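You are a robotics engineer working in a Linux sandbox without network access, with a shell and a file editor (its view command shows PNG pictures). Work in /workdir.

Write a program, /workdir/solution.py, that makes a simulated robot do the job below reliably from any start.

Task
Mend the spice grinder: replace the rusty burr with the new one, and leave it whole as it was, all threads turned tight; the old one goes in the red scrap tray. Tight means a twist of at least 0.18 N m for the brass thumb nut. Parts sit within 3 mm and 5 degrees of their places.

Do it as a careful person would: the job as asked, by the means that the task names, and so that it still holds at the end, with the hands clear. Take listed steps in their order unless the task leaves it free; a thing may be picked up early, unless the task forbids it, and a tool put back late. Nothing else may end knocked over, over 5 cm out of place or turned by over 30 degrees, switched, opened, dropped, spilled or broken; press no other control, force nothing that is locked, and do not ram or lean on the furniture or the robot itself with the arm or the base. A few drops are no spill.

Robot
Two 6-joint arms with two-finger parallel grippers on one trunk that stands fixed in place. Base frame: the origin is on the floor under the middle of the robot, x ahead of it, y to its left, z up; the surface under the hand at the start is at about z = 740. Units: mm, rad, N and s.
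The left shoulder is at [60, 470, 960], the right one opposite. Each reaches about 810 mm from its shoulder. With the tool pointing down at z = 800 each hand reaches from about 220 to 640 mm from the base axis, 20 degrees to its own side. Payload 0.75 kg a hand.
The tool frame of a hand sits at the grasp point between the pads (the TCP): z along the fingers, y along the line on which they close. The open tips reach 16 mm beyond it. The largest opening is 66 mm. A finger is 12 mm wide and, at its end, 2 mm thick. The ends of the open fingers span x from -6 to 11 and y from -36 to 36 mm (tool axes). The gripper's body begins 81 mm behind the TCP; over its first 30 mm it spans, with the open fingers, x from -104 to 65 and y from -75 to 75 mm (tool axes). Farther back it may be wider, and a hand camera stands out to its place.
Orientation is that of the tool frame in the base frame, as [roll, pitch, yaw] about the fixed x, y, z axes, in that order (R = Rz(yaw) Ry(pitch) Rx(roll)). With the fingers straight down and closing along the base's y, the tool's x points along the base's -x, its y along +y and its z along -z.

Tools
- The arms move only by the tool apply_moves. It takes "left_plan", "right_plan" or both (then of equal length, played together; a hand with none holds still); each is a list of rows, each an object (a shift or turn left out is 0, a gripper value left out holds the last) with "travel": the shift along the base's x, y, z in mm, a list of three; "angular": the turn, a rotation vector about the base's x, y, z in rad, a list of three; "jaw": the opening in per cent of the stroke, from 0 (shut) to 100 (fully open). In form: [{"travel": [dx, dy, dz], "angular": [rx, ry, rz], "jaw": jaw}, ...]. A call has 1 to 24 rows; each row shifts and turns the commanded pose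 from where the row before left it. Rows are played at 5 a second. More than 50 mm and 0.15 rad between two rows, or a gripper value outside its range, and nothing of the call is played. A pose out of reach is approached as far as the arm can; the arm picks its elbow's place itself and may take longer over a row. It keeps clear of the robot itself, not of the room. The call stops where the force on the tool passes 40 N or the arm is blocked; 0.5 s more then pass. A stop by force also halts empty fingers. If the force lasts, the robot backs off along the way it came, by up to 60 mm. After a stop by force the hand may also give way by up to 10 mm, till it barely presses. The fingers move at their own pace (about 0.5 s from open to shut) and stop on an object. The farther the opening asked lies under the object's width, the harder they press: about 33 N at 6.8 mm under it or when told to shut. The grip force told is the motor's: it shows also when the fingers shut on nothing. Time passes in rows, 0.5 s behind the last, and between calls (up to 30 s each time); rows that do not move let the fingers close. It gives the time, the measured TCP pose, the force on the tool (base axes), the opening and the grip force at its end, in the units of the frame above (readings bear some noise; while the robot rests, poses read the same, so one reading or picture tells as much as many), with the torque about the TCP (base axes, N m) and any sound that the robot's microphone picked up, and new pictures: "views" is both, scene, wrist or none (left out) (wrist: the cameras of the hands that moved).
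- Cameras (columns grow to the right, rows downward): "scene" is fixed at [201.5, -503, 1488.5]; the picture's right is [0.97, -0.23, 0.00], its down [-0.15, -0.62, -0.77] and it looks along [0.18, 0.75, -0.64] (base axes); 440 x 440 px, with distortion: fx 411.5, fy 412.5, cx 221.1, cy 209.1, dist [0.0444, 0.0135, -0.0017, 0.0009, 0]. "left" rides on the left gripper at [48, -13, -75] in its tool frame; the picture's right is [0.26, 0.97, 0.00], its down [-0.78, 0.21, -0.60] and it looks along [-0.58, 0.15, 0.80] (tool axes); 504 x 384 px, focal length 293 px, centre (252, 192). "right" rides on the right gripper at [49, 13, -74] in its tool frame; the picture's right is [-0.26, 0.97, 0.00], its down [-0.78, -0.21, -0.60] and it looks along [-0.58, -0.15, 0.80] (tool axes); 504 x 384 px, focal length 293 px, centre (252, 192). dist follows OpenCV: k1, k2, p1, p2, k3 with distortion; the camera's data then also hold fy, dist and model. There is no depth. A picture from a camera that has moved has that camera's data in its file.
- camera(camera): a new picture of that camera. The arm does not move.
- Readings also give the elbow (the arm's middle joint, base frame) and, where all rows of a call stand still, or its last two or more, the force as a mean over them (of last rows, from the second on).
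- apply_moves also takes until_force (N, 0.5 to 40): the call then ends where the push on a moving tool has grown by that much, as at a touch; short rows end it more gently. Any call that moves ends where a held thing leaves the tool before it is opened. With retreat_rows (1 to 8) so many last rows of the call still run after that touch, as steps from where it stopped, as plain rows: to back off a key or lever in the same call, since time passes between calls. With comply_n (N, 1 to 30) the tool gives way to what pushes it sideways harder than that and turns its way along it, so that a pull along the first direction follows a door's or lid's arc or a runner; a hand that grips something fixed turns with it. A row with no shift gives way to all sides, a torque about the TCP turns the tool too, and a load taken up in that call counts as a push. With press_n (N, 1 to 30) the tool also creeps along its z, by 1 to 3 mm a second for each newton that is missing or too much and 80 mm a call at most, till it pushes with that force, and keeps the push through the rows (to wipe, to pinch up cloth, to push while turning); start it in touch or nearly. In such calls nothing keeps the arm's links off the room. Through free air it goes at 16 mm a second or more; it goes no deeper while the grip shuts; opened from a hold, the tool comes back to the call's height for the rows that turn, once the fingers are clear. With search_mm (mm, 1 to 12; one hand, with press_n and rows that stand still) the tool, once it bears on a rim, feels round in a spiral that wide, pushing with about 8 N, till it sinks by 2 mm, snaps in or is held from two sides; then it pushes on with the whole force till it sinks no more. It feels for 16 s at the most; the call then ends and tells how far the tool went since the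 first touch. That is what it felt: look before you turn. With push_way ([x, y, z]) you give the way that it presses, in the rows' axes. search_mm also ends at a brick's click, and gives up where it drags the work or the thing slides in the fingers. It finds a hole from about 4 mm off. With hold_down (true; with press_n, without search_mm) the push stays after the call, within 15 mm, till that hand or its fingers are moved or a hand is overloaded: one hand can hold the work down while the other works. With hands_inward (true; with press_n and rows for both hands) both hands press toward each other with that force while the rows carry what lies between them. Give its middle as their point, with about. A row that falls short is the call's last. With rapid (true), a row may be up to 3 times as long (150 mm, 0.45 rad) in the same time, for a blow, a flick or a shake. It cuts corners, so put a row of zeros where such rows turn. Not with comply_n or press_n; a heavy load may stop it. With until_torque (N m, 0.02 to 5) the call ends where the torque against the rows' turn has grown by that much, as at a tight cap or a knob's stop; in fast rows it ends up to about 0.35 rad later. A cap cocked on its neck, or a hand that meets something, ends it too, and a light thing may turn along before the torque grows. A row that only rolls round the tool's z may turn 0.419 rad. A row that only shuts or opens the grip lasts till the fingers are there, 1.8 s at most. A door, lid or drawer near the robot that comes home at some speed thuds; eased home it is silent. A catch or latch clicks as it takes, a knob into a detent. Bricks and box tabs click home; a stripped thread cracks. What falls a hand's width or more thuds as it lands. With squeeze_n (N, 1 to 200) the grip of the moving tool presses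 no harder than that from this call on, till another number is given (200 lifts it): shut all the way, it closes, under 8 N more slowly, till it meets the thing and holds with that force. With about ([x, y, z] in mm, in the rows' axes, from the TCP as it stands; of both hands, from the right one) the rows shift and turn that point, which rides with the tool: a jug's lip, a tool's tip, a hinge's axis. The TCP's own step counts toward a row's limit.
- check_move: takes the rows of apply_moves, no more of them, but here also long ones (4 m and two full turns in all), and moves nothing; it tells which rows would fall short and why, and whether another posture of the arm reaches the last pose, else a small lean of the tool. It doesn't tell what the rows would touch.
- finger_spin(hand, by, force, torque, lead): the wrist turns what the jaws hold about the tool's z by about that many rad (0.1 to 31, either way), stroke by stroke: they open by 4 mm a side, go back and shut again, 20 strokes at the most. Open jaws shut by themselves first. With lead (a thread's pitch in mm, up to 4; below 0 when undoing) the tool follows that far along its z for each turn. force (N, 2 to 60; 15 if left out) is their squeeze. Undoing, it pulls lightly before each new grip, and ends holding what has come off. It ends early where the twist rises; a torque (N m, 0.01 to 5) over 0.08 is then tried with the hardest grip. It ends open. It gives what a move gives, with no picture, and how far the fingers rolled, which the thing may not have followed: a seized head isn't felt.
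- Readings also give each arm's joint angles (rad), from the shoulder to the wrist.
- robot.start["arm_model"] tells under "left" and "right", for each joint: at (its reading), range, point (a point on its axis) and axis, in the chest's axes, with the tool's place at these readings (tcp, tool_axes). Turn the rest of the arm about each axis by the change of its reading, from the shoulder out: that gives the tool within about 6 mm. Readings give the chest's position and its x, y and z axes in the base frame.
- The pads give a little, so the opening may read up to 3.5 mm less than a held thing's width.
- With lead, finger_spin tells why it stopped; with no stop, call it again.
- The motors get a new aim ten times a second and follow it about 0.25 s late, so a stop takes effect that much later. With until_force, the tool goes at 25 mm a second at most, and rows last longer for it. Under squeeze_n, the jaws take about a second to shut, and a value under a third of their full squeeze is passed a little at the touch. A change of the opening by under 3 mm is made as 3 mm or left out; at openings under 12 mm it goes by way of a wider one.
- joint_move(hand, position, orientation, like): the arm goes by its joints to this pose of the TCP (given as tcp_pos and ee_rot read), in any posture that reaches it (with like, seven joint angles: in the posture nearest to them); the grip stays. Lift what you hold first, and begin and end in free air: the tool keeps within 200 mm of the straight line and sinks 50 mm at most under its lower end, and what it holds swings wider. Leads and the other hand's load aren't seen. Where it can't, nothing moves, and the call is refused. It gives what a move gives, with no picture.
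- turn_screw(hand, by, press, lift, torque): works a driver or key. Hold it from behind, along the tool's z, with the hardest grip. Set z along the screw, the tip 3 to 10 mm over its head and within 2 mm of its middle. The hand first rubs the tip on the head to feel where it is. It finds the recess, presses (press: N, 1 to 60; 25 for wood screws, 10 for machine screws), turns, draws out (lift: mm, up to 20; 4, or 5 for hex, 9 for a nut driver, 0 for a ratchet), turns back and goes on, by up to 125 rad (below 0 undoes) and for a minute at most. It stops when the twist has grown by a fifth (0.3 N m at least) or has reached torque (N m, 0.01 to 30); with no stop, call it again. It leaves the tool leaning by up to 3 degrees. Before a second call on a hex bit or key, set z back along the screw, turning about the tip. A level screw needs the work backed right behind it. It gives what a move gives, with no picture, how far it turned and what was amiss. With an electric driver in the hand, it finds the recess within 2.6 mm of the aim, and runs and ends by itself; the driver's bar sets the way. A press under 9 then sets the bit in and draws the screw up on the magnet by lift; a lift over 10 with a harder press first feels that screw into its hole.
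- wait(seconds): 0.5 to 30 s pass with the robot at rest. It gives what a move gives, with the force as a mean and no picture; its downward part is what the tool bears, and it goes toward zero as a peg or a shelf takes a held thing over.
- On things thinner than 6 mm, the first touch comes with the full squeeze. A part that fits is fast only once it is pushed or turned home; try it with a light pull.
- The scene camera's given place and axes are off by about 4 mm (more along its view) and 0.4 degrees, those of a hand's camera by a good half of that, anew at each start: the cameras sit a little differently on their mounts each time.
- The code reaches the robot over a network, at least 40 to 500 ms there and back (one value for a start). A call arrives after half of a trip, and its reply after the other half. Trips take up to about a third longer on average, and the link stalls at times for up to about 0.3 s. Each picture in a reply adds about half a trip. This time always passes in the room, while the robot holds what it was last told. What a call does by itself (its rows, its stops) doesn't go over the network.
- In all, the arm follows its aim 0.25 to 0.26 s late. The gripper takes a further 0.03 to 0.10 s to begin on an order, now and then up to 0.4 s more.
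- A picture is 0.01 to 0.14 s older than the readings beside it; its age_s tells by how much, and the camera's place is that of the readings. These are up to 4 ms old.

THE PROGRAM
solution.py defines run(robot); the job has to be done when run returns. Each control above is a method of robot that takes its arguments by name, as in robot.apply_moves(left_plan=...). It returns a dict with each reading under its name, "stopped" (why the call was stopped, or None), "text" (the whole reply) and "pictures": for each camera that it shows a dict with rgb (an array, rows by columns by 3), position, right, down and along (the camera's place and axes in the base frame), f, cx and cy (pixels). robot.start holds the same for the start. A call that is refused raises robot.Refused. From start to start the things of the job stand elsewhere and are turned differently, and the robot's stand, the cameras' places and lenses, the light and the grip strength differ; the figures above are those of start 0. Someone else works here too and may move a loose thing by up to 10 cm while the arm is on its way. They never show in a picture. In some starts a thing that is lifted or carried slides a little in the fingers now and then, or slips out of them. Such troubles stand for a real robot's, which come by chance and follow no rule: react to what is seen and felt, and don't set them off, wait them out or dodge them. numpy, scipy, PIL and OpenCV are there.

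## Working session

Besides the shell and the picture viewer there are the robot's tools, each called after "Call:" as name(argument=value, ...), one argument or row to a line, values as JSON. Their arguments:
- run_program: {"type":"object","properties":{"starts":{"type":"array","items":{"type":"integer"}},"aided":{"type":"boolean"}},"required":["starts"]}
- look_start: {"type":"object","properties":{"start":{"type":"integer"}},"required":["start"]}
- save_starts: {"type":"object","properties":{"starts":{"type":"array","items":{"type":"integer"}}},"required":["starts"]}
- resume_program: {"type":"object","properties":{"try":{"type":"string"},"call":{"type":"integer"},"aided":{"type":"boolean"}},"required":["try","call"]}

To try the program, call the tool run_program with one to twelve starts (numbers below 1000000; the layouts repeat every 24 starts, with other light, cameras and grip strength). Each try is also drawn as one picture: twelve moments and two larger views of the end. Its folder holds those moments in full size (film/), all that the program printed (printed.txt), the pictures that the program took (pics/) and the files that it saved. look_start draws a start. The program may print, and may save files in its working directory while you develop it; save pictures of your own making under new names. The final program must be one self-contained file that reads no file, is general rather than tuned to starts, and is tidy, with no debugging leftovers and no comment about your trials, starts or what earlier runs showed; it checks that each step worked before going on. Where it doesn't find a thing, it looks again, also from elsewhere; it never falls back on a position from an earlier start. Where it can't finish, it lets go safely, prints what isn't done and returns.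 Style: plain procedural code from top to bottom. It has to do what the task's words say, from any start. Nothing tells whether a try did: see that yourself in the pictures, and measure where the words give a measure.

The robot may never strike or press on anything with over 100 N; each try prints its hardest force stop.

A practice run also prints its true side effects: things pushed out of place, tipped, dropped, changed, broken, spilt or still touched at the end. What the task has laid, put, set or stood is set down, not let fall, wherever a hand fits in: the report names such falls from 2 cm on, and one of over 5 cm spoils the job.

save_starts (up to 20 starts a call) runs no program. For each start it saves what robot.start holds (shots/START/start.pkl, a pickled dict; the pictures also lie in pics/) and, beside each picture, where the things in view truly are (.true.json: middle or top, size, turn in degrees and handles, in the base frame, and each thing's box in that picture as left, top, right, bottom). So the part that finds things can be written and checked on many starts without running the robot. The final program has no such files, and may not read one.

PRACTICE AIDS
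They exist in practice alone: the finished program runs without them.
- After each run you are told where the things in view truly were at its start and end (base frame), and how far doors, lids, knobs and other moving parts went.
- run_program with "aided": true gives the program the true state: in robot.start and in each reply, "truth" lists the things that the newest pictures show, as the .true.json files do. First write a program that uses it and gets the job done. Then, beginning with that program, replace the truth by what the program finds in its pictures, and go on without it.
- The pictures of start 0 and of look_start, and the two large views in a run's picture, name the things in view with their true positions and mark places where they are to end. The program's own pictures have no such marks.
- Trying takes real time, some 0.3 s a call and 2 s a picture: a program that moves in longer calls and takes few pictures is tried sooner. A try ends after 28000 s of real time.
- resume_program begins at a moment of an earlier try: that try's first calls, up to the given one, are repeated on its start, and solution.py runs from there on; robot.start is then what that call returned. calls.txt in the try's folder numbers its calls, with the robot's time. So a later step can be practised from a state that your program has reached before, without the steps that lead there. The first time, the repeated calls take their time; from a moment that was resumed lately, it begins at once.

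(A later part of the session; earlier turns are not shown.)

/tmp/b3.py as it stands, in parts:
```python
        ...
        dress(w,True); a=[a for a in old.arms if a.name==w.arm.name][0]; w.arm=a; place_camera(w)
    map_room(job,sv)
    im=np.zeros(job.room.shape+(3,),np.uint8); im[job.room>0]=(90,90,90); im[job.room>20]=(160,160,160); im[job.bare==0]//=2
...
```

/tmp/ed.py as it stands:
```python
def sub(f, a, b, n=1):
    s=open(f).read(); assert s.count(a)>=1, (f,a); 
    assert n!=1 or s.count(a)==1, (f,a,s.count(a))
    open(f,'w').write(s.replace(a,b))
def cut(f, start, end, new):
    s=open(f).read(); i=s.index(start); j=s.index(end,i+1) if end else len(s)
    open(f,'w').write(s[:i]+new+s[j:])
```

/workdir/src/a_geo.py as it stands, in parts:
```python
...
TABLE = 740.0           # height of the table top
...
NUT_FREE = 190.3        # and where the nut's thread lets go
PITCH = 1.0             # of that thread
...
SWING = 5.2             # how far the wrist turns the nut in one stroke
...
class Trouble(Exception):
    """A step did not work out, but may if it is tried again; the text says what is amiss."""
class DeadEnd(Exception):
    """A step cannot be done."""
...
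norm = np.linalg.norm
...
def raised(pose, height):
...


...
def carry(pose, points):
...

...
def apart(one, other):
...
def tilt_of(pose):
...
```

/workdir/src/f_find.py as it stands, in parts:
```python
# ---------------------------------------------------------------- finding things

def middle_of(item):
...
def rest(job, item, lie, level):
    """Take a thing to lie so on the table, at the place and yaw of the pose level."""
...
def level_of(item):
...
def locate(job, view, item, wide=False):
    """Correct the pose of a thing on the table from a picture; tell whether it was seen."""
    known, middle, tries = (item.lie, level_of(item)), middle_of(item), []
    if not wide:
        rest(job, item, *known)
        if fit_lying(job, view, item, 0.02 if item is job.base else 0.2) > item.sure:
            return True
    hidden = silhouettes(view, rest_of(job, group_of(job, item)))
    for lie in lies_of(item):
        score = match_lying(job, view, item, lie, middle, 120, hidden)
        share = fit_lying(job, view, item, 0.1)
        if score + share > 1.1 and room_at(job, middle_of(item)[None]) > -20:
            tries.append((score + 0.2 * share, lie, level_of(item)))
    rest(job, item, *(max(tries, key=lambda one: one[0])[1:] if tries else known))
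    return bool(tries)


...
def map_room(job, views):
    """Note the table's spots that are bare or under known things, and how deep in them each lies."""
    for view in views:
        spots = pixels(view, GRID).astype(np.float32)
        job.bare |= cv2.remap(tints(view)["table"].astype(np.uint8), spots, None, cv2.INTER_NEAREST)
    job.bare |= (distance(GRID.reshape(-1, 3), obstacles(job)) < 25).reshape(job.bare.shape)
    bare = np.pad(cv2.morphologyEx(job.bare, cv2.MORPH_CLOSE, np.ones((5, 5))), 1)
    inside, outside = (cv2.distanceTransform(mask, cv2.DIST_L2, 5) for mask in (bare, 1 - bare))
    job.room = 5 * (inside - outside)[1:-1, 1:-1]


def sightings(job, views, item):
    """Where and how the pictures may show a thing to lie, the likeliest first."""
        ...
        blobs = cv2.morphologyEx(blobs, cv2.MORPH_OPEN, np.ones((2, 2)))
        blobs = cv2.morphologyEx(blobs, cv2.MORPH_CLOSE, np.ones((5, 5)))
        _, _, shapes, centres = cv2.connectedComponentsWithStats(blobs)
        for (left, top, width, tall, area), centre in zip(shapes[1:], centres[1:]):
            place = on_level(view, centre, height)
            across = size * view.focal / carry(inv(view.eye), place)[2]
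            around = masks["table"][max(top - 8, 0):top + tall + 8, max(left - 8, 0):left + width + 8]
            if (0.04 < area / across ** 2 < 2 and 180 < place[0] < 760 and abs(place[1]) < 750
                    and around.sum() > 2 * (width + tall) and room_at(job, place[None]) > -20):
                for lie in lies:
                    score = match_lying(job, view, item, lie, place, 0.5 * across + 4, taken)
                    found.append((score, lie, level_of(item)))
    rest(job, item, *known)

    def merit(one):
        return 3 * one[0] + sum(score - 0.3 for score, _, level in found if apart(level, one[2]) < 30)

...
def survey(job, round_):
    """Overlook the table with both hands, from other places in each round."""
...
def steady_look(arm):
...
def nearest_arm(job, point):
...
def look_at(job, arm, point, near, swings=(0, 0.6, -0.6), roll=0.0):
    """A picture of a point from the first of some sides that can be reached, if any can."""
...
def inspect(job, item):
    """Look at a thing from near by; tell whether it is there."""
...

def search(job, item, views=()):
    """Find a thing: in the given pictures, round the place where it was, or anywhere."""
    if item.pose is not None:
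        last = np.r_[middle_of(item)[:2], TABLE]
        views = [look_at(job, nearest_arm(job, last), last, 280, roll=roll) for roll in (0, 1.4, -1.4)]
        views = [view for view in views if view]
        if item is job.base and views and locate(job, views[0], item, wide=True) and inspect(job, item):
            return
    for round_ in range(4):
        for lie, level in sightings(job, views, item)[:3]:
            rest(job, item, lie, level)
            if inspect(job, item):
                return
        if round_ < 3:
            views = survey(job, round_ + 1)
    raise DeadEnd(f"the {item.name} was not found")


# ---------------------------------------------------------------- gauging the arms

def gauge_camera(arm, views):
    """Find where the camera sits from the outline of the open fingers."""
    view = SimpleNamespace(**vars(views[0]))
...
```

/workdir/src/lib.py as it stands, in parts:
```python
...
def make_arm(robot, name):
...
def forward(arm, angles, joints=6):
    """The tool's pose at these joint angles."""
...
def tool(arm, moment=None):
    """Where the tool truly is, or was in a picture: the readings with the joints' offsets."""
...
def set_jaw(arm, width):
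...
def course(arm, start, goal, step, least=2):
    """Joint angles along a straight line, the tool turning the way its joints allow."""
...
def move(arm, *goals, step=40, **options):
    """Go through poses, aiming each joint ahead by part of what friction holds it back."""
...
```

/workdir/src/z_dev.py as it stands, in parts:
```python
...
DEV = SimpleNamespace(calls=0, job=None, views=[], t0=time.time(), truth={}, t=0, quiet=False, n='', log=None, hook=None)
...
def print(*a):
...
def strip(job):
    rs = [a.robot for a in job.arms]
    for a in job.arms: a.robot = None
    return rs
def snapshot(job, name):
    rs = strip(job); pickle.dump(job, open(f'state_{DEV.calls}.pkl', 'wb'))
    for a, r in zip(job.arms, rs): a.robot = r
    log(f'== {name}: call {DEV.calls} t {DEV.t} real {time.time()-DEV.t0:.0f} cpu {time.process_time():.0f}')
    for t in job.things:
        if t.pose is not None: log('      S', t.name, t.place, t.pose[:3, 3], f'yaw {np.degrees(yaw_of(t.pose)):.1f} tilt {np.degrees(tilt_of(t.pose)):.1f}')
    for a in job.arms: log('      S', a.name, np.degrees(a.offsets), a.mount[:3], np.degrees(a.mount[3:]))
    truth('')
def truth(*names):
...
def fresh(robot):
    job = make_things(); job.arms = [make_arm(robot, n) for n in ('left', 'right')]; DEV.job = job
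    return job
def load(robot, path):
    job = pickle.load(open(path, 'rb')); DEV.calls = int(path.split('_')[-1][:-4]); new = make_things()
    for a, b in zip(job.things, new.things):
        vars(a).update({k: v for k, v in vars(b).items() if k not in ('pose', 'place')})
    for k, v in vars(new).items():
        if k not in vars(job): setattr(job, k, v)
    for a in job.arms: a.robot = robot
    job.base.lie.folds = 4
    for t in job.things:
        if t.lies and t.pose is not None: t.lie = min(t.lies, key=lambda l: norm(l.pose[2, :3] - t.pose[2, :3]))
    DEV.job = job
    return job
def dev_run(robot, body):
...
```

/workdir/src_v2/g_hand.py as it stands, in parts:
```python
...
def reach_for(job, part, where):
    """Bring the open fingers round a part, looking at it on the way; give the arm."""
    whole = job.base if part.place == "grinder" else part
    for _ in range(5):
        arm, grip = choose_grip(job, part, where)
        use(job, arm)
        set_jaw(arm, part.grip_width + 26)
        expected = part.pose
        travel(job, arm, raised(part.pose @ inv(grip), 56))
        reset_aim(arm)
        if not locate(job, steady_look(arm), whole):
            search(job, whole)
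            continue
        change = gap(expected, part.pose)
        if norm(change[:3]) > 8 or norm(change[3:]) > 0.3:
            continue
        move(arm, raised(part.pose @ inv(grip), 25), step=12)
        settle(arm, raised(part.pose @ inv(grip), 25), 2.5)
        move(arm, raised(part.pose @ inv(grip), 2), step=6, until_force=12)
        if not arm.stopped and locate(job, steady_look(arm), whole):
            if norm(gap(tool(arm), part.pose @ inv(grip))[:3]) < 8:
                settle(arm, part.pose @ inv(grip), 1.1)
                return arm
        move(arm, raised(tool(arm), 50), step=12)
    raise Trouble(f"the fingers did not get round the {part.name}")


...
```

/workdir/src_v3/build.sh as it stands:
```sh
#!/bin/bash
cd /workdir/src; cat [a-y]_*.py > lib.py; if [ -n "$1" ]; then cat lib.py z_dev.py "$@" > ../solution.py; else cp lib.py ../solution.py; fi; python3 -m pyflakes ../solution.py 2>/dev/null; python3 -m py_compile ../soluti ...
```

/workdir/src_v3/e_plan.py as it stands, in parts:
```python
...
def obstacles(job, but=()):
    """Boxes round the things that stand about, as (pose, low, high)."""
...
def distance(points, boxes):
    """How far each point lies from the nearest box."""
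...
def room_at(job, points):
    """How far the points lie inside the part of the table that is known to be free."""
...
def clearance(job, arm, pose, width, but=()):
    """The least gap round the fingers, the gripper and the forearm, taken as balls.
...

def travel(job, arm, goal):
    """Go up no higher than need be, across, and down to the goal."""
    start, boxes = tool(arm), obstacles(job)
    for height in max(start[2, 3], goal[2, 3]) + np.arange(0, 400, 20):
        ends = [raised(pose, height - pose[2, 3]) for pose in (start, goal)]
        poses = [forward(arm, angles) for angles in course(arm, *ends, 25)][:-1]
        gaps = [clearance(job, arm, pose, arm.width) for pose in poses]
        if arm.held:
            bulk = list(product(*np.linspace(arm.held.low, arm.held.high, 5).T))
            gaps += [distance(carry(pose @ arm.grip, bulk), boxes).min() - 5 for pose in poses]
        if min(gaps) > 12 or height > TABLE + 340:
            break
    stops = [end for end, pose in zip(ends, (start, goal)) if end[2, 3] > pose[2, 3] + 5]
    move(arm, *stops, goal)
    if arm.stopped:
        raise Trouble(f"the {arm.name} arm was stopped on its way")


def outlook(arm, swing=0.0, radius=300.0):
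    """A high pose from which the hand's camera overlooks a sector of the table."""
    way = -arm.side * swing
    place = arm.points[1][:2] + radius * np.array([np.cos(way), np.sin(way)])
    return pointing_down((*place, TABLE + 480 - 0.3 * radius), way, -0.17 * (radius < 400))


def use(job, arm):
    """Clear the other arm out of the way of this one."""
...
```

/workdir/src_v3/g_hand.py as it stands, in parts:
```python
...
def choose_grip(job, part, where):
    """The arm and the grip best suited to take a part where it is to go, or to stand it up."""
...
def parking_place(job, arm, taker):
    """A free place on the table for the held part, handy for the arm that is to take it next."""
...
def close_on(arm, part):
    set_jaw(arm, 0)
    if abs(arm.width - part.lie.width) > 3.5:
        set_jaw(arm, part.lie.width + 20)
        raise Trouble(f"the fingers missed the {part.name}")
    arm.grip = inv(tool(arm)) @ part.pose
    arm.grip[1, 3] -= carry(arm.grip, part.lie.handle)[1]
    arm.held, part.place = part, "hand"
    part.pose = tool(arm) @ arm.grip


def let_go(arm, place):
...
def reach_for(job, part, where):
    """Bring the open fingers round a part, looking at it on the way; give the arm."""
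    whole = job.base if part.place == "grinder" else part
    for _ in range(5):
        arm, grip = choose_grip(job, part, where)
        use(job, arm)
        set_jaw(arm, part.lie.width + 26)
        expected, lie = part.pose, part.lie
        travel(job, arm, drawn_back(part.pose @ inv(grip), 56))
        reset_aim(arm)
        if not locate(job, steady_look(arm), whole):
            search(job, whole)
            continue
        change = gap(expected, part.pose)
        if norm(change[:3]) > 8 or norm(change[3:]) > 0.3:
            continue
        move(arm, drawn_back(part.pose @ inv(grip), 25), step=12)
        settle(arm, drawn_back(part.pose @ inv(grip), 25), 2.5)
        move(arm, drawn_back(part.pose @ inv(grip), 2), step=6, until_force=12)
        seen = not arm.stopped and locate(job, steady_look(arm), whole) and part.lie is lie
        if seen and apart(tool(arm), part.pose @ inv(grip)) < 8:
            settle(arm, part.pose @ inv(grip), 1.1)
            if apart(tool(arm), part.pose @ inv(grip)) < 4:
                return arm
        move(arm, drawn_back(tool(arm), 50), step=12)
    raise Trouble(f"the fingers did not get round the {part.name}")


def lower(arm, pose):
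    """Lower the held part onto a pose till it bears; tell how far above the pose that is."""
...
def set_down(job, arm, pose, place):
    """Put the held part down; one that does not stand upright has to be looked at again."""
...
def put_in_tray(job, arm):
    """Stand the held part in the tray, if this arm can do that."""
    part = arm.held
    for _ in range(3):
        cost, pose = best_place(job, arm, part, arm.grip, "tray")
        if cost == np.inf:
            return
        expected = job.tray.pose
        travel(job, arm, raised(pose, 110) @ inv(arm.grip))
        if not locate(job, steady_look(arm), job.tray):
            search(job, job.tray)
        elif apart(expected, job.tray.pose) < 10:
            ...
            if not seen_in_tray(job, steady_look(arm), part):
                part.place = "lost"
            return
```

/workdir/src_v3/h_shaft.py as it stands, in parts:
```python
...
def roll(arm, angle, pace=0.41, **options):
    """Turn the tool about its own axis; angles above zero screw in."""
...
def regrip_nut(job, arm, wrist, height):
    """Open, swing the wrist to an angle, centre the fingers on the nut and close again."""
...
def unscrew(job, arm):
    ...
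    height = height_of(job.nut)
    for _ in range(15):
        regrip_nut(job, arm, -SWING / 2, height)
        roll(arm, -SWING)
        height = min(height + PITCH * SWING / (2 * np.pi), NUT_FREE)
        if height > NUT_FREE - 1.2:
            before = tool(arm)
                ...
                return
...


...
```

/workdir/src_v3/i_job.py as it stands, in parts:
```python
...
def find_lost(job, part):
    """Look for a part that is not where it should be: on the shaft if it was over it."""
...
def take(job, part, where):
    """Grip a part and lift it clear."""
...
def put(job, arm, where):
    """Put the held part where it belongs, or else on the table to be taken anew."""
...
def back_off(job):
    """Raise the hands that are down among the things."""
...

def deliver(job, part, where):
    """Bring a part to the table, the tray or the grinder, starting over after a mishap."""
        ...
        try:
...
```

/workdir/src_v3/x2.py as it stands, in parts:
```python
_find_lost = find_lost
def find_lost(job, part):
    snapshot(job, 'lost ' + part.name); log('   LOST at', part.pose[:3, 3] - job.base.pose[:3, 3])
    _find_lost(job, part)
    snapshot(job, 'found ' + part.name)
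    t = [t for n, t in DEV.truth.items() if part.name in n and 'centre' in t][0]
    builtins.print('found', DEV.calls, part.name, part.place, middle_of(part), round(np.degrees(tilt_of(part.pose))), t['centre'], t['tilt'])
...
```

View /tmp/ov.png

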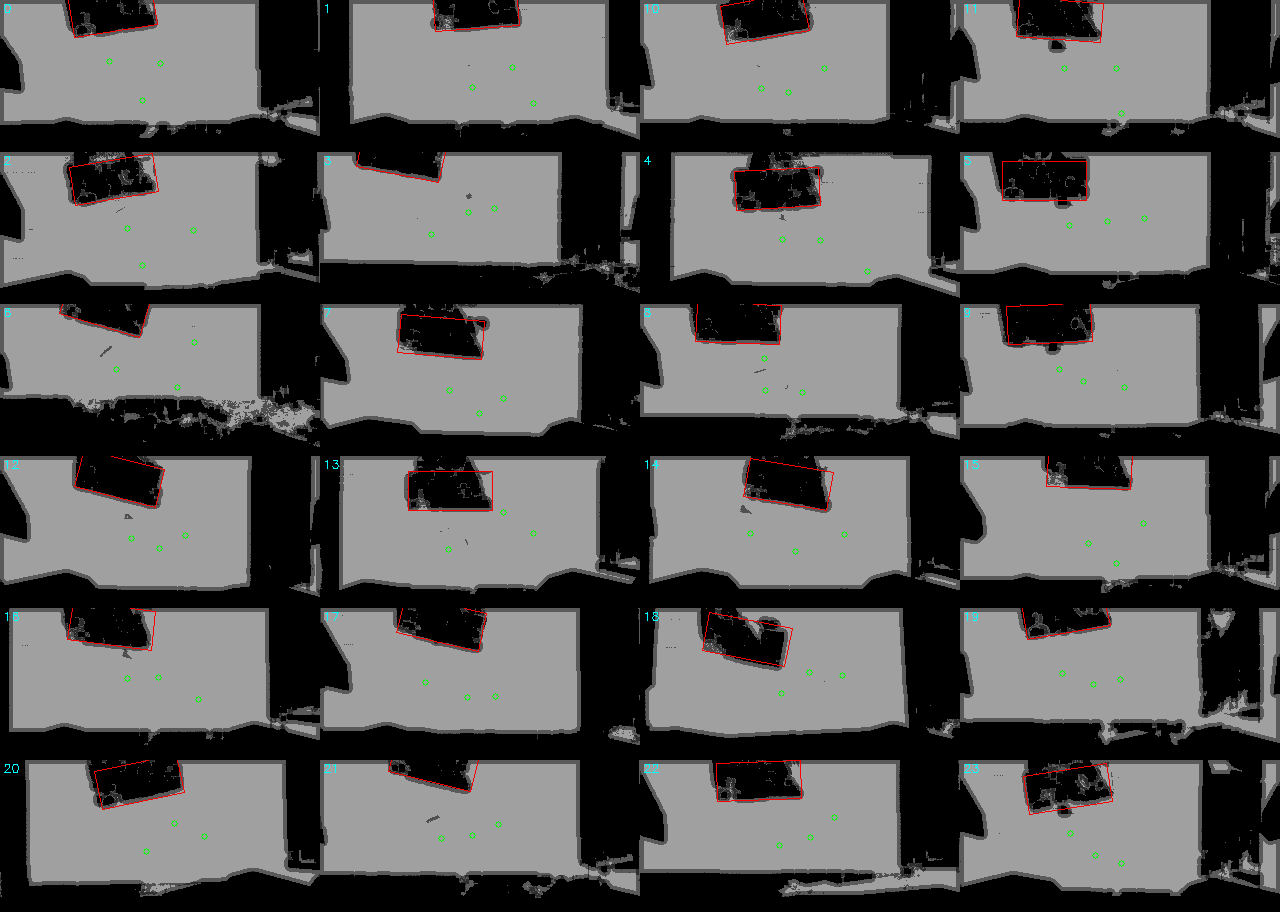

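```bash
cd /workdir/src; python3 - <<'E'
exec(open('/tmp/ed.py').read())
sub('f_find.py','''    bare = np.pad(cv2.morphologyEx(job.bare, cv2.MORPH_CLOSE, np.ones((5, 5))), 1)
''','''    bare = np.pad(job.bare, 1)
    for operation, size in ((cv2.MORPH_OPEN, 5), (cv2.MORPH_CLOSE, 9), (cv2.MORPH_OPEN, 13)):
        bare = cv2.morphologyEx(bare, operation, np.ones((size, size)))
''')
sub('f_find.py','room_at(job, place[None]) > -20','room_at(job, place[None]) > 5')
sub('f_find.py','room_at(job, middle_of(item)[None]) > -20','room_at(job, middle_of(item)[None]) > 5')
cut('f_find.py','def search(','# ------','''def search(job, item, views=()):
    """Find a thing: in the given pictures, round the place where it was, or anywhere."""
    if item.pose is not None:
        last = np.r_[middle_of(item)[:2], TABLE]
        views = [look_at(job, nearest_arm(job, last), last, 280, roll=roll) for roll in (0, 1.4, -1.4)]
        views = [view for view in views if view]
        if item is job.base and views and locate(job, views[0], item, wide=True) and inspect(job, item):
            return
    for round_ in range(4):
        known = item.pose is not None and (item.lie, level_of(item))
        for lie, level in sightings(job, views, item)[:4]:
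            rest(job, item, lie, level)
            if inspect(job, item):
                return
        if known:
            rest(job, item, *known)
        if round_ < 3:
            views = survey(job, round_ + 1)
    raise DeadEnd(f"the {item.name} was not found")


''')
cut('e_plan.py','def travel(','def outlook(','''def passes(job, arm, pose):
    """Whether the arm and what it holds keep well clear of things in this pose."""
    if arm.held:
        bulk = list(product(*np.linspace(arm.held.low, arm.held.high, 5).T))
        if distance(carry(pose @ arm.grip, bulk), obstacles(job)).min() < 17:
            return False
    return clearance(job, arm, pose, arm.width) > 12


def travel(job, arm, goal):
    """Go to a pose over whatever stands in the way; a held part is carried no higher than need be."""
    start = tool(arm)
    floor = (min if arm.held else max)(start[2, 3], goal[2, 3])
    ends = [raised(pose, floor - pose[2, 3]) for pose in (start, goal)]
    poses = ends[:1] + [forward(arm, angles) for angles in course(arm, *ends, 25 if arm.held else 40)]
    lifts = np.zeros(len(poses))
    for index, pose in enumerate(poses):
        while floor + lifts[index] < TABLE + 340 and not passes(job, arm, raised(pose, lifts[index])):
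            lifts[index] += 15
    lifts[[0, -1]] = start[2, 3] - floor, goal[2, 3] - floor
    spots = np.array(poses)[:, :2, 3]
    lifts = [(lifts - 2 * np.maximum(0, norm(spots - spot, axis=1) - 40)).max() for spot in spots]
    path = [raised(pose, lift) for pose, lift in zip(poses, lifts)]
    move(arm, *[pose for pose in path if min(apart(pose, start), apart(pose, goal)) > 5], goal)
    if arm.stopped:
        raise Trouble(f"the {arm.name} arm was stopped on its way")


''')
sub('g_hand.py','''    for _ in range(5):
        arm, grip = choose_grip(job, part, where)''','''    for attempt in range(4):
        arm, grip = choose_grip(job, part, where)''')
sub('g_hand.py','''        if not locate(job, steady_look(arm), whole):
            search(job, whole)
            continue
        change''','''        if not locate(job, steady_look(arm), whole, wide=attempt > 1):
            if whole is part:
                break
            search(job, whole)
            continue
        change''')
sub('g_hand.py','''        expected, lie = part.pose, part.lie
''','''        expected = part.pose
''')
sub('g_hand.py',''' and part.lie is lie
''','''
''')
sub('g_hand.py','''    raise Trouble(f"the fingers did not get round the {part.name}")''','''    part.place = "lost"
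    raise Trouble(f"the fingers did not get round the {part.name}")''')
sub('g_hand.py','''        set_jaw(arm, part.lie.width + 20)
        raise Trouble(f"the fingers missed''','''        set_jaw(arm, part.lie.width + 20)
        part.place = "lost"
        raise Trouble(f"the fingers missed''')
sub('h_shaft.py','''    for _ in range(15):
        regrip_nut(job, arm, -SWING / 2, height)
        roll(arm, -SWING)
        height = min(height + PITCH * SWING / (2 * np.pi), NUT_FREE)
''','''    for stroke in range(15):
        regrip_nut(job, arm, -SWING / 2, height)
        if stroke or height < NUT_FREE - 1.2:
            roll(arm, -SWING)
            height = min(height + PITCH * SWING / (2 * np.pi), NUT_FREE)
''')
cut('i_job.py','def deliver(',None,'''def holder(job):
    return next((arm for arm in job.arms if arm.held), None)


def deliver(job, part, where):
    """Bring a part to the table, the tray or the grinder, starting over after a mishap."""
    for _ in range(14):
        try:
            if part.place == "lost":
                find_lost(job, part)
            if part.place == where == "table":
                return
            if part.place != "hand":
                take(job, part, where)
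            put(job, holder(job), where)
            if part.place == where:
                return
        except (Trouble, job.robot.Refused) as trouble:
            print(f"{trouble}; trying again")
            back_off(job)
    raise DeadEnd(f"the {part.name} could not be brought to the {where}")


def withdraw(job):
    """Set down whatever is still held, and take both hands away."""
    arm = holder(job)
    try:
        if arm:
            set_down(job, arm, parking_place(job, arm, arm), "table")
    except (Trouble, DeadEnd, job.robot.Refused):
        if arm.held:
            lower(arm, raised(arm.held.pose, TABLE - arm.held.pose[2, 3]))
            let_go(arm, "lost")
    back_off(job)
    use(job, None)


def run(robot):
    job = make_things()
    job.robot, job.arms = robot, [make_arm(robot, name) for name in ("left", "right")]
    steps = [(job.nut, "table"), (job.crank, "table"), (job.hopper, "table"), (job.old, "tray"),
             (job.new, "grinder"), (job.hopper, "grinder"), (job.crank, "grinder"), (job.nut, "grinder")]
    try:
        get_bearings(job)
        while steps:
            deliver(job, *steps[0])
            steps.pop(0)
    except (Trouble, DeadEnd, robot.Refused) as trouble:
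        print(f"Giving up: {trouble}.")
    for part, where in steps:
        print(f"Not done: bringing the {part.name} to the {where}.")
    try:
        withdraw(job)
    except (Trouble, robot.Refused) as trouble:
        print(f"Not done: taking the hands away; {trouble}.")
''')
sub('z_dev.py','''    for a in job.arms: a.robot = None
''','''    for a in job.arms: a.robot = None
    job.robot = None
''')
sub('z_dev.py','''    for a, r in zip(job.arms, rs): a.robot = r
''','''    for a, r in zip(job.arms, rs): a.robot = job.robot = r
''')
sub('z_dev.py','''for n in ('left', 'right')]; DEV.job = job''','''for n in ('left', 'right')]; DEV.job = job; job.robot = robot''')
sub('z_dev.py','''    for a in job.arms: a.robot = robot
''','''    for a in job.arms: a.robot = job.robot = robot
''')
E
cat > xrun.py <<'E'
_make_things = make_things
def make_things():
    DEV.job = job = _make_things(); job.arms = []
    return job
_deliver = deliver
def deliver(job, part, where):
    _deliver(job, part, where); snapshot(job, 'done ' + part.name)
_bearings = get_bearings
def get_bearings(job):
    _bearings(job); snapshot(job, 'bearings')
_withdraw = withdraw
def withdraw(job):
    snapshot(job, 'before end'); _withdraw(job); snapshot(job, 'end')
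_run = run
def run(robot): dev_run(robot, _run)
E
python3 - <<'E'
exec(open('/tmp/ed.py').read())
cut('x2.py','''    t = [t for n''','STEPS =','''    t = ([t for n, t in DEV.truth.items() if part.name in n and 'centre' in t] + [dict(centre=0, tilt=0)])[0]
    builtins.print('found', DEV.calls, part.name, part.place, middle_of(part).round(), round(np.degrees(tilt_of(part.pose))), t['centre'], t['tilt'])
''')
sub('x2.py','''    _find_lost(job, part)
''','''    builtins.print('lost', DEV.calls, part.name, (part.pose[:3, 3] - job.base.pose[:3, 3]).round())
    _find_lost(job, part)
''')
E
./build.sh x2.py xrun.py; cd ..; sed -i 's/^    map_room(job,sv)$/    P0=job.new.pose; job.new.pose=None; map_room(job,sv); print(int(room_at(job,P0[None,:3,3])[0]),end=" "); job.new.pose=P0/' /tmp/b3.py; python3 /tmp/b3.py
```

```text
143 110 160 55 110 233 70 169 65 115 {'name': 'leaflet', 'centre': [692.0, 191.0, 873.0], 'size': [420.0, 193.0, 265.0], 'yaw': -95.0, 'tilt': 0, 'foot_top_z': [740.0, 1005.0]}
90 192 210 79 190 82 166 185 151 195 160 200 185 185 
```

View /tmp/ov.png

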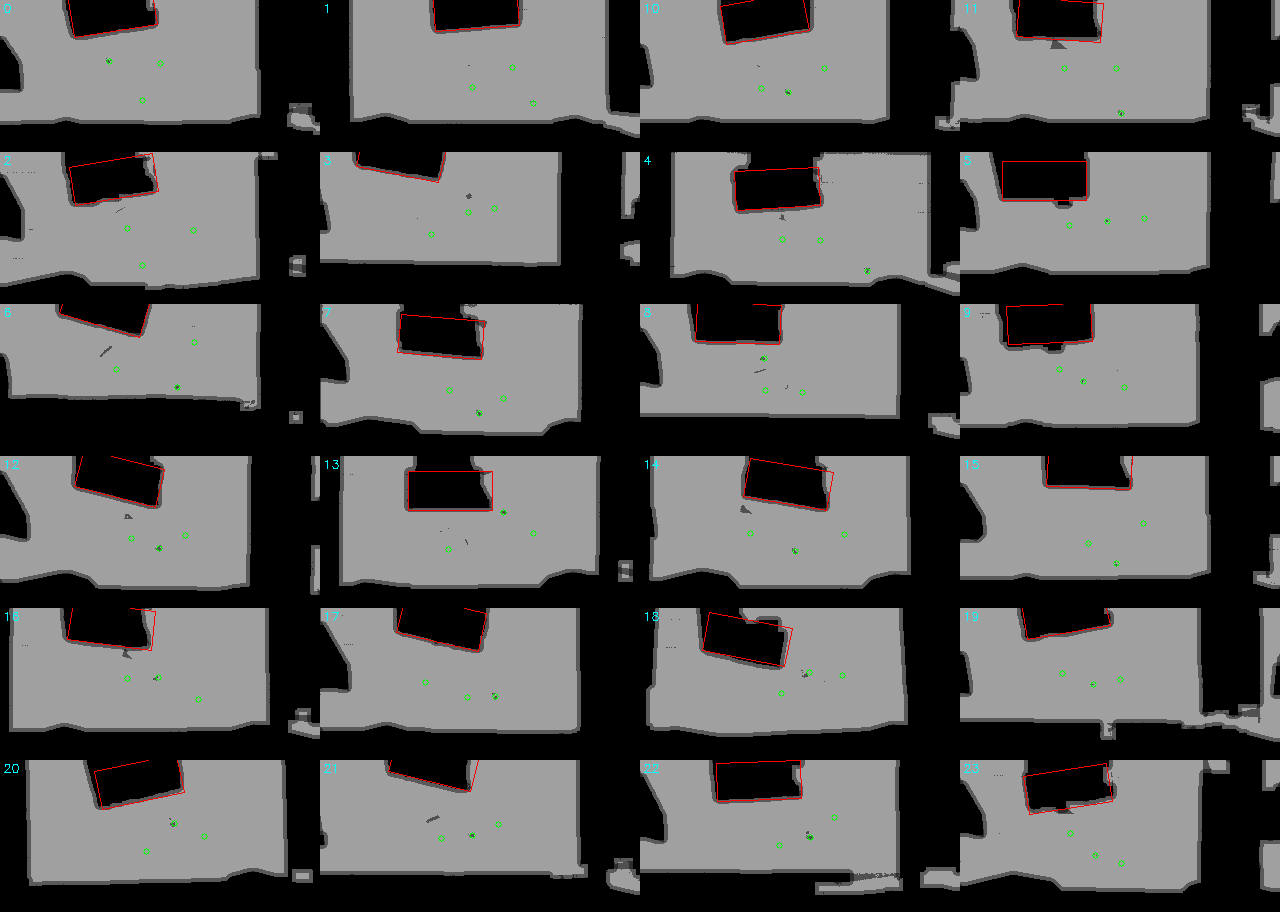

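Call:
run_program(
  starts=[24,25,26,27,28,29,30,31,32,33,34,35],
  aided=true,
)

```text
start 24: the program ran to its end; ended at 1038 s after 662 calls; force stops 0; side effects: sg nut on the floor; picture: runs/025_start24/film.png
truly, at the start (base frame, mm): spice grinder base middle [362.0, 90.0, 838.0], turned -132.0 degrees; new burr middle [557.0, 253.0, 758.0], turned 128.0 degrees; copper hopper middle [362.0, 90.0, 876.0], turned -132.0 degrees; grinder crank middle [333.0, 58.0, 933.0], turned -132.0 degrees; brass thumb nut middle [362.0, 90.0, 934.0], turned -132.0 degrees; rusty burr middle [362.0, 90.0, 858.0], turned -132.0 degrees; scrap top [544.0, 2.0, 744.0], turned 86.0 degrees; red scrap tray middle [544.0, 2.0, 755.0], turned 86.0 degrees
truly, at the end (base frame, mm): spice grinder base middle [362.0, 90.0, 838.0], turned -132.0 degrees; new burr middle [362.0, 90.0, 858.0], turned 132.0 degrees; copper hopper middle [361.0, 90.0, 876.0], turned -133.0 degrees; grinder crank middle [331.0, 57.0, 930.0], turned -133.0 degrees
the new burr does not sit right; trying again
lost 457 thumb nut [ 37. 117. 190.]
found 470 thumb nut table [374. 216. 750.] 0 [374.0, 217.0, 750.0] 174
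the fingers missed the thumb nut; trying again
lost 566 thumb nut [ -0.   0. 190.]
Giving up: the thumb nut was not found.
Not done: bringing the thumb nut to the grinder.

start 25: the program ran to its end; ended at 1054 s after 609 calls; force stops 0; side effects: none; picture: runs/025_start25/film.png
truly, at the start (base frame, mm): spice grinder base middle [425.0, 40.0, 838.0], turned -70.0 degrees; new burr middle [347.0, -268.0, 758.0], turned -156.0 degrees; copper hopper middle [425.0, 40.0, 876.0], turned -70.0 degrees; grinder crank middle [440.0, -1.0, 933.0], turned -70.0 degrees; brass thumb nut middle [425.0, 40.0, 934.0], turned -70.0 degrees; scrap top [527.0, -164.0, 744.0], turned 147.0 degrees; red scrap tray middle [527.0, -164.0, 755.0], turned 147.0 degrees
truly, at the end (base frame, mm): spice grinder base middle [425.0, 40.0, 838.0], turned -70.0 degrees; new burr middle [425.0, 40.0, 858.0], turned -161.0 degrees; copper hopper middle [425.0, 40.0, 876.0], turned -70.0 degrees; grinder crank middle [440.0, -1.0, 933.0], turned -71.0 degrees; brass thumb nut middle [425.0, 40.0, 934.0], turned 43.0 degrees; rusty burr middle [527.0, -166.0, 762.0], turned -122.0 degrees; scrap top [527.0, -164.0, 744.0], turned 147.0 degrees
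lost 312 new burr [-101. -185.   29.]
found 325 new burr table [ 334. -199.  758.] 0 [336.0, -200.0, 758.0] 0

start 26: the program ran to its end; ended at 1321 s after 749 calls; force stops 0; side effects: none; picture: runs/025_start26/film.png
truly, at the start (base frame, mm): spice grinder base middle [481.0, 159.0, 838.0], turned -58.0 degrees; new burr middle [299.0, 89.0, 758.0], turned 134.0 degrees; copper hopper middle [481.0, 159.0, 876.0], turned -58.0 degrees; grinder crank middle [504.0, 122.0, 933.0], turned -58.0 degrees; brass thumb nut middle [481.0, 159.0, 934.0], turned -58.0 degrees; rusty burr middle [481.0, 159.0, 858.0], turned -58.0 degrees; scrap top [470.0, -170.0, 744.0], turned -90.0 degrees; red scrap tray middle [470.0, -170.0, 755.0], turned -90.0 degrees
truly, at the end (base frame, mm): spice grinder base middle [481.0, 159.0, 838.0], turned -58.0 degrees; new burr middle [481.0, 159.0, 858.0], turned 122.0 degrees; copper hopper middle [481.0, 160.0, 876.0], turned -58.0 degrees; grinder crank middle [503.0, 122.0, 933.0], turned -59.0 degrees; brass thumb nut middle [481.0, 159.0, 934.0], turned 1.0 degrees; rusty burr middle [469.0, -173.0, 762.0], turned -30.0 degrees; scrap top [470.0, -170.0, 744.0], turned -90.0 degrees
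lost 291 new burr [-183.  -68.   23.]
found 304 new burr table [290.  93. 758.] 0 [294.0, 95.0, 758.0] 0
lost 427 thumb nut [ -6.  40. 239.]
found 441 thumb nut table [435. 328. 753.] 90 [445.0, 326.0, 753.0] 90
lost 468 thumb nut [-44. 257.  13.]
found 481 thumb nut table [433. 410. 750.] 0 [437.0, 407.0, 753.0] 90
the fingers missed the thumb nut; trying again
lost 497 thumb nut [-42. 251.  -0.]
found 510 thumb nut table [433. 413. 750.] 0 [436.0, 409.0, 753.0] 90
the fingers missed the thumb nut; trying again
lost 526 thumb nut [-43. 253.  -1.]
found 539 thumb nut table [432. 416. 750.] 0 [436.0, 412.0, 753.0] 90
the fingers missed the thumb nut; trying again
lost 556 thumb nut [-43. 257.  -0.]
found 569 thumb nut table [432. 419. 751.] 0 [436.0, 415.0, 753.0] 90
the fingers missed the thumb nut; trying again
lost 586 thumb nut [-43. 259.  -1.]
found 599 thumb nut table [431. 418. 753.] 90 [437.0, 417.0, 753.0] 90

start 27: the program ran to its end; ended at 964 s after 531 calls; force stops 1, the hardest at 86 N; side effects: none; picture: runs/025_start27/film.png
truly, at the start (base frame, mm): spice grinder base middle [445.0, 246.0, 838.0], turned -122.0 degrees; new burr middle [630.0, 54.0, 758.0], turned -82.0 degrees; copper hopper middle [445.0, 246.0, 876.0], turned -122.0 degrees; grinder crank middle [422.0, 209.0, 933.0], turned -122.0 degrees; brass thumb nut middle [445.0, 246.0, 934.0], turned -122.0 degrees; rusty burr middle [445.0, 246.0, 858.0], turned -122.0 degrees; scrap top [570.0, -70.0, 744.0], turned -90.0 degrees
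truly, at the end (base frame, mm): spice grinder base middle [445.0, 246.0, 838.0], turned -122.0 degrees; new burr middle [660.0, 95.0, 758.0], turned -82.0 degrees; copper hopper middle [576.0, 523.0, 776.0], turned -84.0 degrees; grinder crank middle [412.0, 584.0, 761.0], turned -162.0 degrees; brass thumb nut middle [471.0, 418.0, 750.0], turned -48.0 degrees; rusty burr middle [384.0, -20.0, 758.0], turned -11.0 degrees; scrap top [570.0, -70.0, 744.0], turned -90.0 degrees
the right arm was stopped on its way; trying again
the fingers did not get round the rusty burr; trying again
lost 312 rusty burr [ -62. -266.    0.]
Giving up: the rusty burr was not found.
Not done: bringing the rusty burr to the tray.
Not done: bringing the new burr to the grinder.
Not done: bringing the hopper to the grinder.
Not done: bringing the crank to the grinder.
Not done: bringing the thumb nut to the grinder.

start 28: the program ran to its end; ended at 945 s after 564 calls; force stops 0; side effects: none; picture: runs/025_start28/film.png
truly, at the start (base frame, mm): spice grinder base middle [427.0, 94.0, 838.0], turned -102.0 degrees; new burr middle [275.0, -334.0, 758.0], turned -3.0 degrees; copper hopper middle [427.0, 94.0, 876.0], turned -102.0 degrees; grinder crank middle [418.0, 52.0, 933.0], turned -102.0 degrees; brass thumb nut middle [427.0, 94.0, 934.0], turned -102.0 degrees; rusty burr middle [427.0, 94.0, 858.0], turned -102.0 degrees; scrap top [424.0, -100.0, 744.0], turned 23.0 degrees; red scrap tray middle [424.0, -100.0, 755.0], turned 23.0 degrees
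truly, at the end (base frame, mm): spice grinder base middle [424.0, 93.0, 838.0], turned -105.0 degrees; new burr middle [424.0, 93.0, 858.0], turned 75.0 degrees; copper hopper middle [423.0, 93.0, 876.0], turned -104.0 degrees; grinder crank middle [413.0, 51.0, 933.0], turned -106.0 degrees; brass thumb nut middle [424.0, 93.0, 934.0], turned -139.0 degrees; rusty burr middle [421.0, -106.0, 762.0], turned -67.0 degrees; scrap top [424.0, -100.0, 744.0], turned 23.0 degrees

start 29: the program ran to its end; ended at 174 s after 72 calls; force stops 0; side effects: none; picture: runs/025_start29/film.png
truly, at the start (base frame, mm): spice grinder base middle [490.0, 255.0, 838.0], turned -93.0 degrees; new burr middle [509.0, 63.0, 758.0], turned 52.0 degrees; copper hopper middle [490.0, 255.0, 876.0], turned -93.0 degrees; grinder crank middle [488.0, 211.0, 933.0], turned -93.0 degrees; brass thumb nut middle [490.0, 255.0, 934.0], turned -93.0 degrees
truly, at the end (base frame, mm): spice grinder base middle [490.0, 255.0, 838.0], turned -93.0 degrees; new burr middle [509.0, 63.0, 758.0], turned 52.0 degrees; copper hopper middle [490.0, 255.0, 876.0], turned -93.0 degrees; grinder crank middle [488.0, 211.0, 933.0], turned -93.0 degrees; brass thumb nut middle [490.0, 255.0, 934.0], turned -93.0 degrees; rusty burr middle [490.0, 255.0, 858.0], turned -93.0 degrees; scrap top [520.0, -120.0, 744.0], turned -90.0 degrees
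Giving up: the arms could not be gauged on the grinder.
Not done: bringing the thumb nut to the table.
Not done: bringing the crank to the table.
Not done: bringing the hopper to the table.
Not done: bringing the rusty burr to the tray.
Not done: bringing the new burr to the grinder.
Not done: bringing the hopper to the grinder.
Not done: bringing the crank to the grinder.
Not done: bringing the thumb nut to the grinder.

start 30: the program ran to its end; ended at 773 s after 443 calls; force stops 0; side effects: sg burr on the floor; picture: runs/025_start30/film.png
truly, at the start (base frame, mm): spice grinder base middle [535.0, 216.0, 838.0], turned -47.0 degrees; new burr middle [448.0, -89.0, 758.0], turned 92.0 degrees; copper hopper middle [535.0, 216.0, 876.0], turned -47.0 degrees; grinder crank middle [565.0, 184.0, 933.0], turned -47.0 degrees; brass thumb nut middle [535.0, 216.0, 934.0], turned -47.0 degrees; rusty burr middle [535.0, 216.0, 858.0], turned -47.0 degrees; scrap top [670.0, -170.0, 744.0], turned -90.0 degrees
truly, at the end (base frame, mm): spice grinder base middle [535.0, 215.0, 838.0], turned -47.0 degrees; new burr middle [270.0, 58.0, 18.0], turned 113.0 degrees; copper hopper middle [475.0, 504.0, 776.0], turned -86.0 degrees; grinder crank middle [599.0, 589.0, 761.0], turned 13.0 degrees; brass thumb nut middle [478.0, 400.0, 750.0], turned 80.0 degrees; rusty burr middle [678.0, -175.0, 762.0], turned -86.0 degrees; scrap top [670.0, -170.0, 744.0], turned -90.0 degrees
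lost 299 new burr [ -92. -303.   23.]
found 312 new burr table [438. -96. 758.] 0 [442.0, -96.0, 758.0] 0
the fingers did not get round the new burr; trying again
lost 354 new burr [-266. -159.   -0.]
Giving up: the new burr was not found.
Not done: bringing the new burr to the grinder.
Not done: bringing the hopper to the grinder.
Not done: bringing the crank to the grinder.
Not done: bringing the thumb nut to the grinder.

start 31: the program ran to its end; ended at 892 s after 559 calls; force stops 0; side effects: none; picture: runs/025_start31/film.png
truly, at the start (base frame, mm): spice grinder base middle [417.0, 158.0, 838.0], turned -62.0 degrees; new burr middle [307.0, 6.0, 758.0], turned 9.0 degrees; copper hopper middle [417.0, 158.0, 876.0], turned -62.0 degrees; grinder crank middle [438.0, 119.0, 933.0], turned -62.0 degrees; brass thumb nut middle [417.0, 158.0, 934.0], turned -62.0 degrees; rusty burr middle [417.0, 158.0, 858.0], turned -62.0 degrees; scrap top [384.0, -110.0, 744.0], turned -153.0 degrees; red scrap tray middle [384.0, -110.0, 755.0], turned -153.0 degrees; leaflet middle [692.0, 191.0, 873.0], turned -95.0 degrees
truly, at the end (base frame, mm): spice grinder base middle [417.0, 158.0, 838.0], turned -62.0 degrees; new burr middle [416.0, 158.0, 858.0], turned 28.0 degrees; copper hopper middle [416.0, 158.0, 876.0], turned -63.0 degrees; grinder crank middle [437.0, 119.0, 933.0], turned -63.0 degrees; brass thumb nut middle [417.0, 158.0, 934.0], turned -4.0 degrees; rusty burr middle [384.0, -109.0, 762.0], turned -93.0 degrees; scrap top [384.0, -110.0, 744.0], turned -153.0 degrees
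the fingers did not get round the crank; trying again
lost 367 crank [ 48. 356.  -0.]
found 380 crank table [438. 490. 761.] 0 [425.0, 499.0, 761.0] 0

start 32: the program ran to its end; ended at 870 s after 495 calls; force stops 0; side effects: none; picture: runs/025_start32/film.png
truly, at the start (base frame, mm): spice grinder base middle [426.0, 174.0, 838.0], turned -73.0 degrees; new burr middle [586.0, 182.0, 758.0], turned -133.0 degrees; copper hopper middle [426.0, 174.0, 876.0], turned -73.0 degrees; grinder crank middle [439.0, 132.0, 933.0], turned -73.0 degrees; brass thumb nut middle [426.0, 174.0, 934.0], turned -73.0 degrees; rusty burr middle [426.0, 174.0, 858.0], turned -73.0 degrees; scrap top [420.0, -12.0, 744.0], turned 175.0 degrees; red scrap tray middle [420.0, -12.0, 755.0], turned 175.0 degrees
truly, at the end (base frame, mm): spice grinder base middle [426.0, 174.0, 838.0], turned -73.0 degrees; new burr middle [425.0, 174.0, 858.0], turned -73.0 degrees; copper hopper middle [425.0, 174.0, 876.0], turned -73.0 degrees; grinder crank middle [438.0, 132.0, 933.0], turned -74.0 degrees; brass thumb nut middle [426.0, 174.0, 934.0], turned -125.0 degrees

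start 33: the program ran to its end; ended at 102 s after 45 calls; force stops 1, the hardest at 48 N; side effects: none; picture: runs/025_start33/film.png
truly, at the start (base frame, mm): spice grinder base middle [531.0, 301.0, 838.0], turned -85.0 degrees; new burr middle [474.0, 177.0, 758.0], turned 21.0 degrees; copper hopper middle [531.0, 301.0, 876.0], turned -85.0 degrees; grinder crank middle [535.0, 257.0, 933.0], turned -85.0 degrees; brass thumb nut middle [531.0, 301.0, 934.0], turned -85.0 degrees; rusty burr middle [531.0, 301.0, 858.0], turned -85.0 degrees; scrap top [439.0, -28.0, 744.0], turned -156.0 degrees
truly, at the end (base frame, mm): spice grinder base middle [531.0, 301.0, 838.0], turned -85.0 degrees; new burr middle [474.0, 177.0, 758.0], turned 21.0 degrees; copper hopper middle [531.0, 301.0, 876.0], turned -85.0 degrees; grinder crank middle [535.0, 257.0, 933.0], turned -85.0 degrees; brass thumb nut middle [531.0, 301.0, 934.0], turned -85.0 degrees; rusty burr middle [531.0, 301.0, 858.0], turned -85.0 degrees; scrap top [439.0, -28.0, 744.0], turned -156.0 degrees
Giving up: the right arm was stopped on its way.
Not done: bringing the thumb nut to the table.
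Not done: bringing the crank to the table.
Not done: bringing the hopper to the table.
Not done: bringing the rusty burr to the tray.
Not done: bringing the new burr to the grinder.
Not done: bringing the hopper to the grinder.
Not done: bringing the crank to the grinder.
Not done: bringing the thumb nut to the grinder.

start 34: the program ran to its end; ended at 824 s after 502 calls; force stops 0; side effects: none; picture: runs/025_start34/film.png
truly, at the start (base frame, mm): spice grinder base middle [418.0, 192.0, 838.0], turned -111.0 degrees; new burr middle [399.0, 55.0, 758.0], turned -125.0 degrees; copper hopper middle [418.0, 192.0, 876.0], turned -111.0 degrees; grinder crank middle [402.0, 152.0, 933.0], turned -111.0 degrees; brass thumb nut middle [418.0, 192.0, 934.0], turned -111.0 degrees; rusty burr middle [418.0, 192.0, 858.0], turned -111.0 degrees; scrap top [520.0, -120.0, 744.0], turned -90.0 degrees; red scrap tray middle [520.0, -120.0, 755.0], turned -90.0 degrees
truly, at the end (base frame, mm): spice grinder base middle [418.0, 193.0, 838.0], turned -111.0 degrees; new burr middle [417.0, 192.0, 858.0], turned -111.0 degrees; copper hopper middle [417.0, 193.0, 876.0], turned -111.0 degrees; grinder crank middle [402.0, 152.0, 933.0], turned -112.0 degrees; brass thumb nut middle [418.0, 193.0, 934.0], turned -100.0 degrees; rusty burr middle [520.0, -123.0, 762.0], turned -150.0 degrees; scrap top [520.0, -120.0, 744.0], turned -90.0 degrees
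the fingers did not get round the crank; trying again
lost 340 crank [ 56. 359.  -1.]
found 353 crank table [578. 615. 761.] 0 [578.0, 616.0, 761.0] 0

start 35: the program ran to its end; ended at 316 s after 167 calls; force stops 2, the hardest at 135 N; side effects: none; picture: runs/025_start35/film.png
truly, at the start (base frame, mm): spice grinder base middle [514.0, 282.0, 838.0], turned -90.0 degrees; new burr middle [291.0, -8.0, 758.0], turned -26.0 degrees; copper hopper middle [514.0, 282.0, 876.0], turned -90.0 degrees; grinder crank middle [514.0, 238.0, 933.0], turned -90.0 degrees; brass thumb nut middle [514.0, 282.0, 934.0], turned -90.0 degrees; rusty burr middle [514.0, 282.0, 858.0], turned -90.0 degrees; scrap top [513.0, 19.0, 744.0], turned -65.0 degrees
truly, at the end (base frame, mm): spice grinder base middle [514.0, 282.0, 838.0], turned -90.0 degrees; new burr middle [291.0, -8.0, 758.0], turned -26.0 degrees; copper hopper middle [514.0, 282.0, 876.0], turned -90.0 degrees; grinder crank middle [514.0, 238.0, 933.0], turned -90.0 degrees; brass thumb nut middle [514.0, 282.0, 934.0], turned -90.0 degrees; rusty burr middle [514.0, 282.0, 858.0], turned -90.0 degrees; scrap top [513.0, 19.0, 744.0], turned -65.0 degrees; red scrap tray middle [513.0, 19.0, 755.0], turned -65.0 degrees
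Giving up: the left arm was stopped on its way.
Not done: bringing the thumb nut to the table.
Not done: bringing the crank to the table.
Not done: bringing the hopper to the table.
Not done: bringing the rusty burr to the tray.
Not done: bringing the new burr to the grinder.
Not done: bringing the hopper to the grinder.
Not done: bringing the crank to the grinder.
Not done: bringing the thumb nut to the grinder.
Not done: taking the hands away; the left arm was stopped on its way.
```

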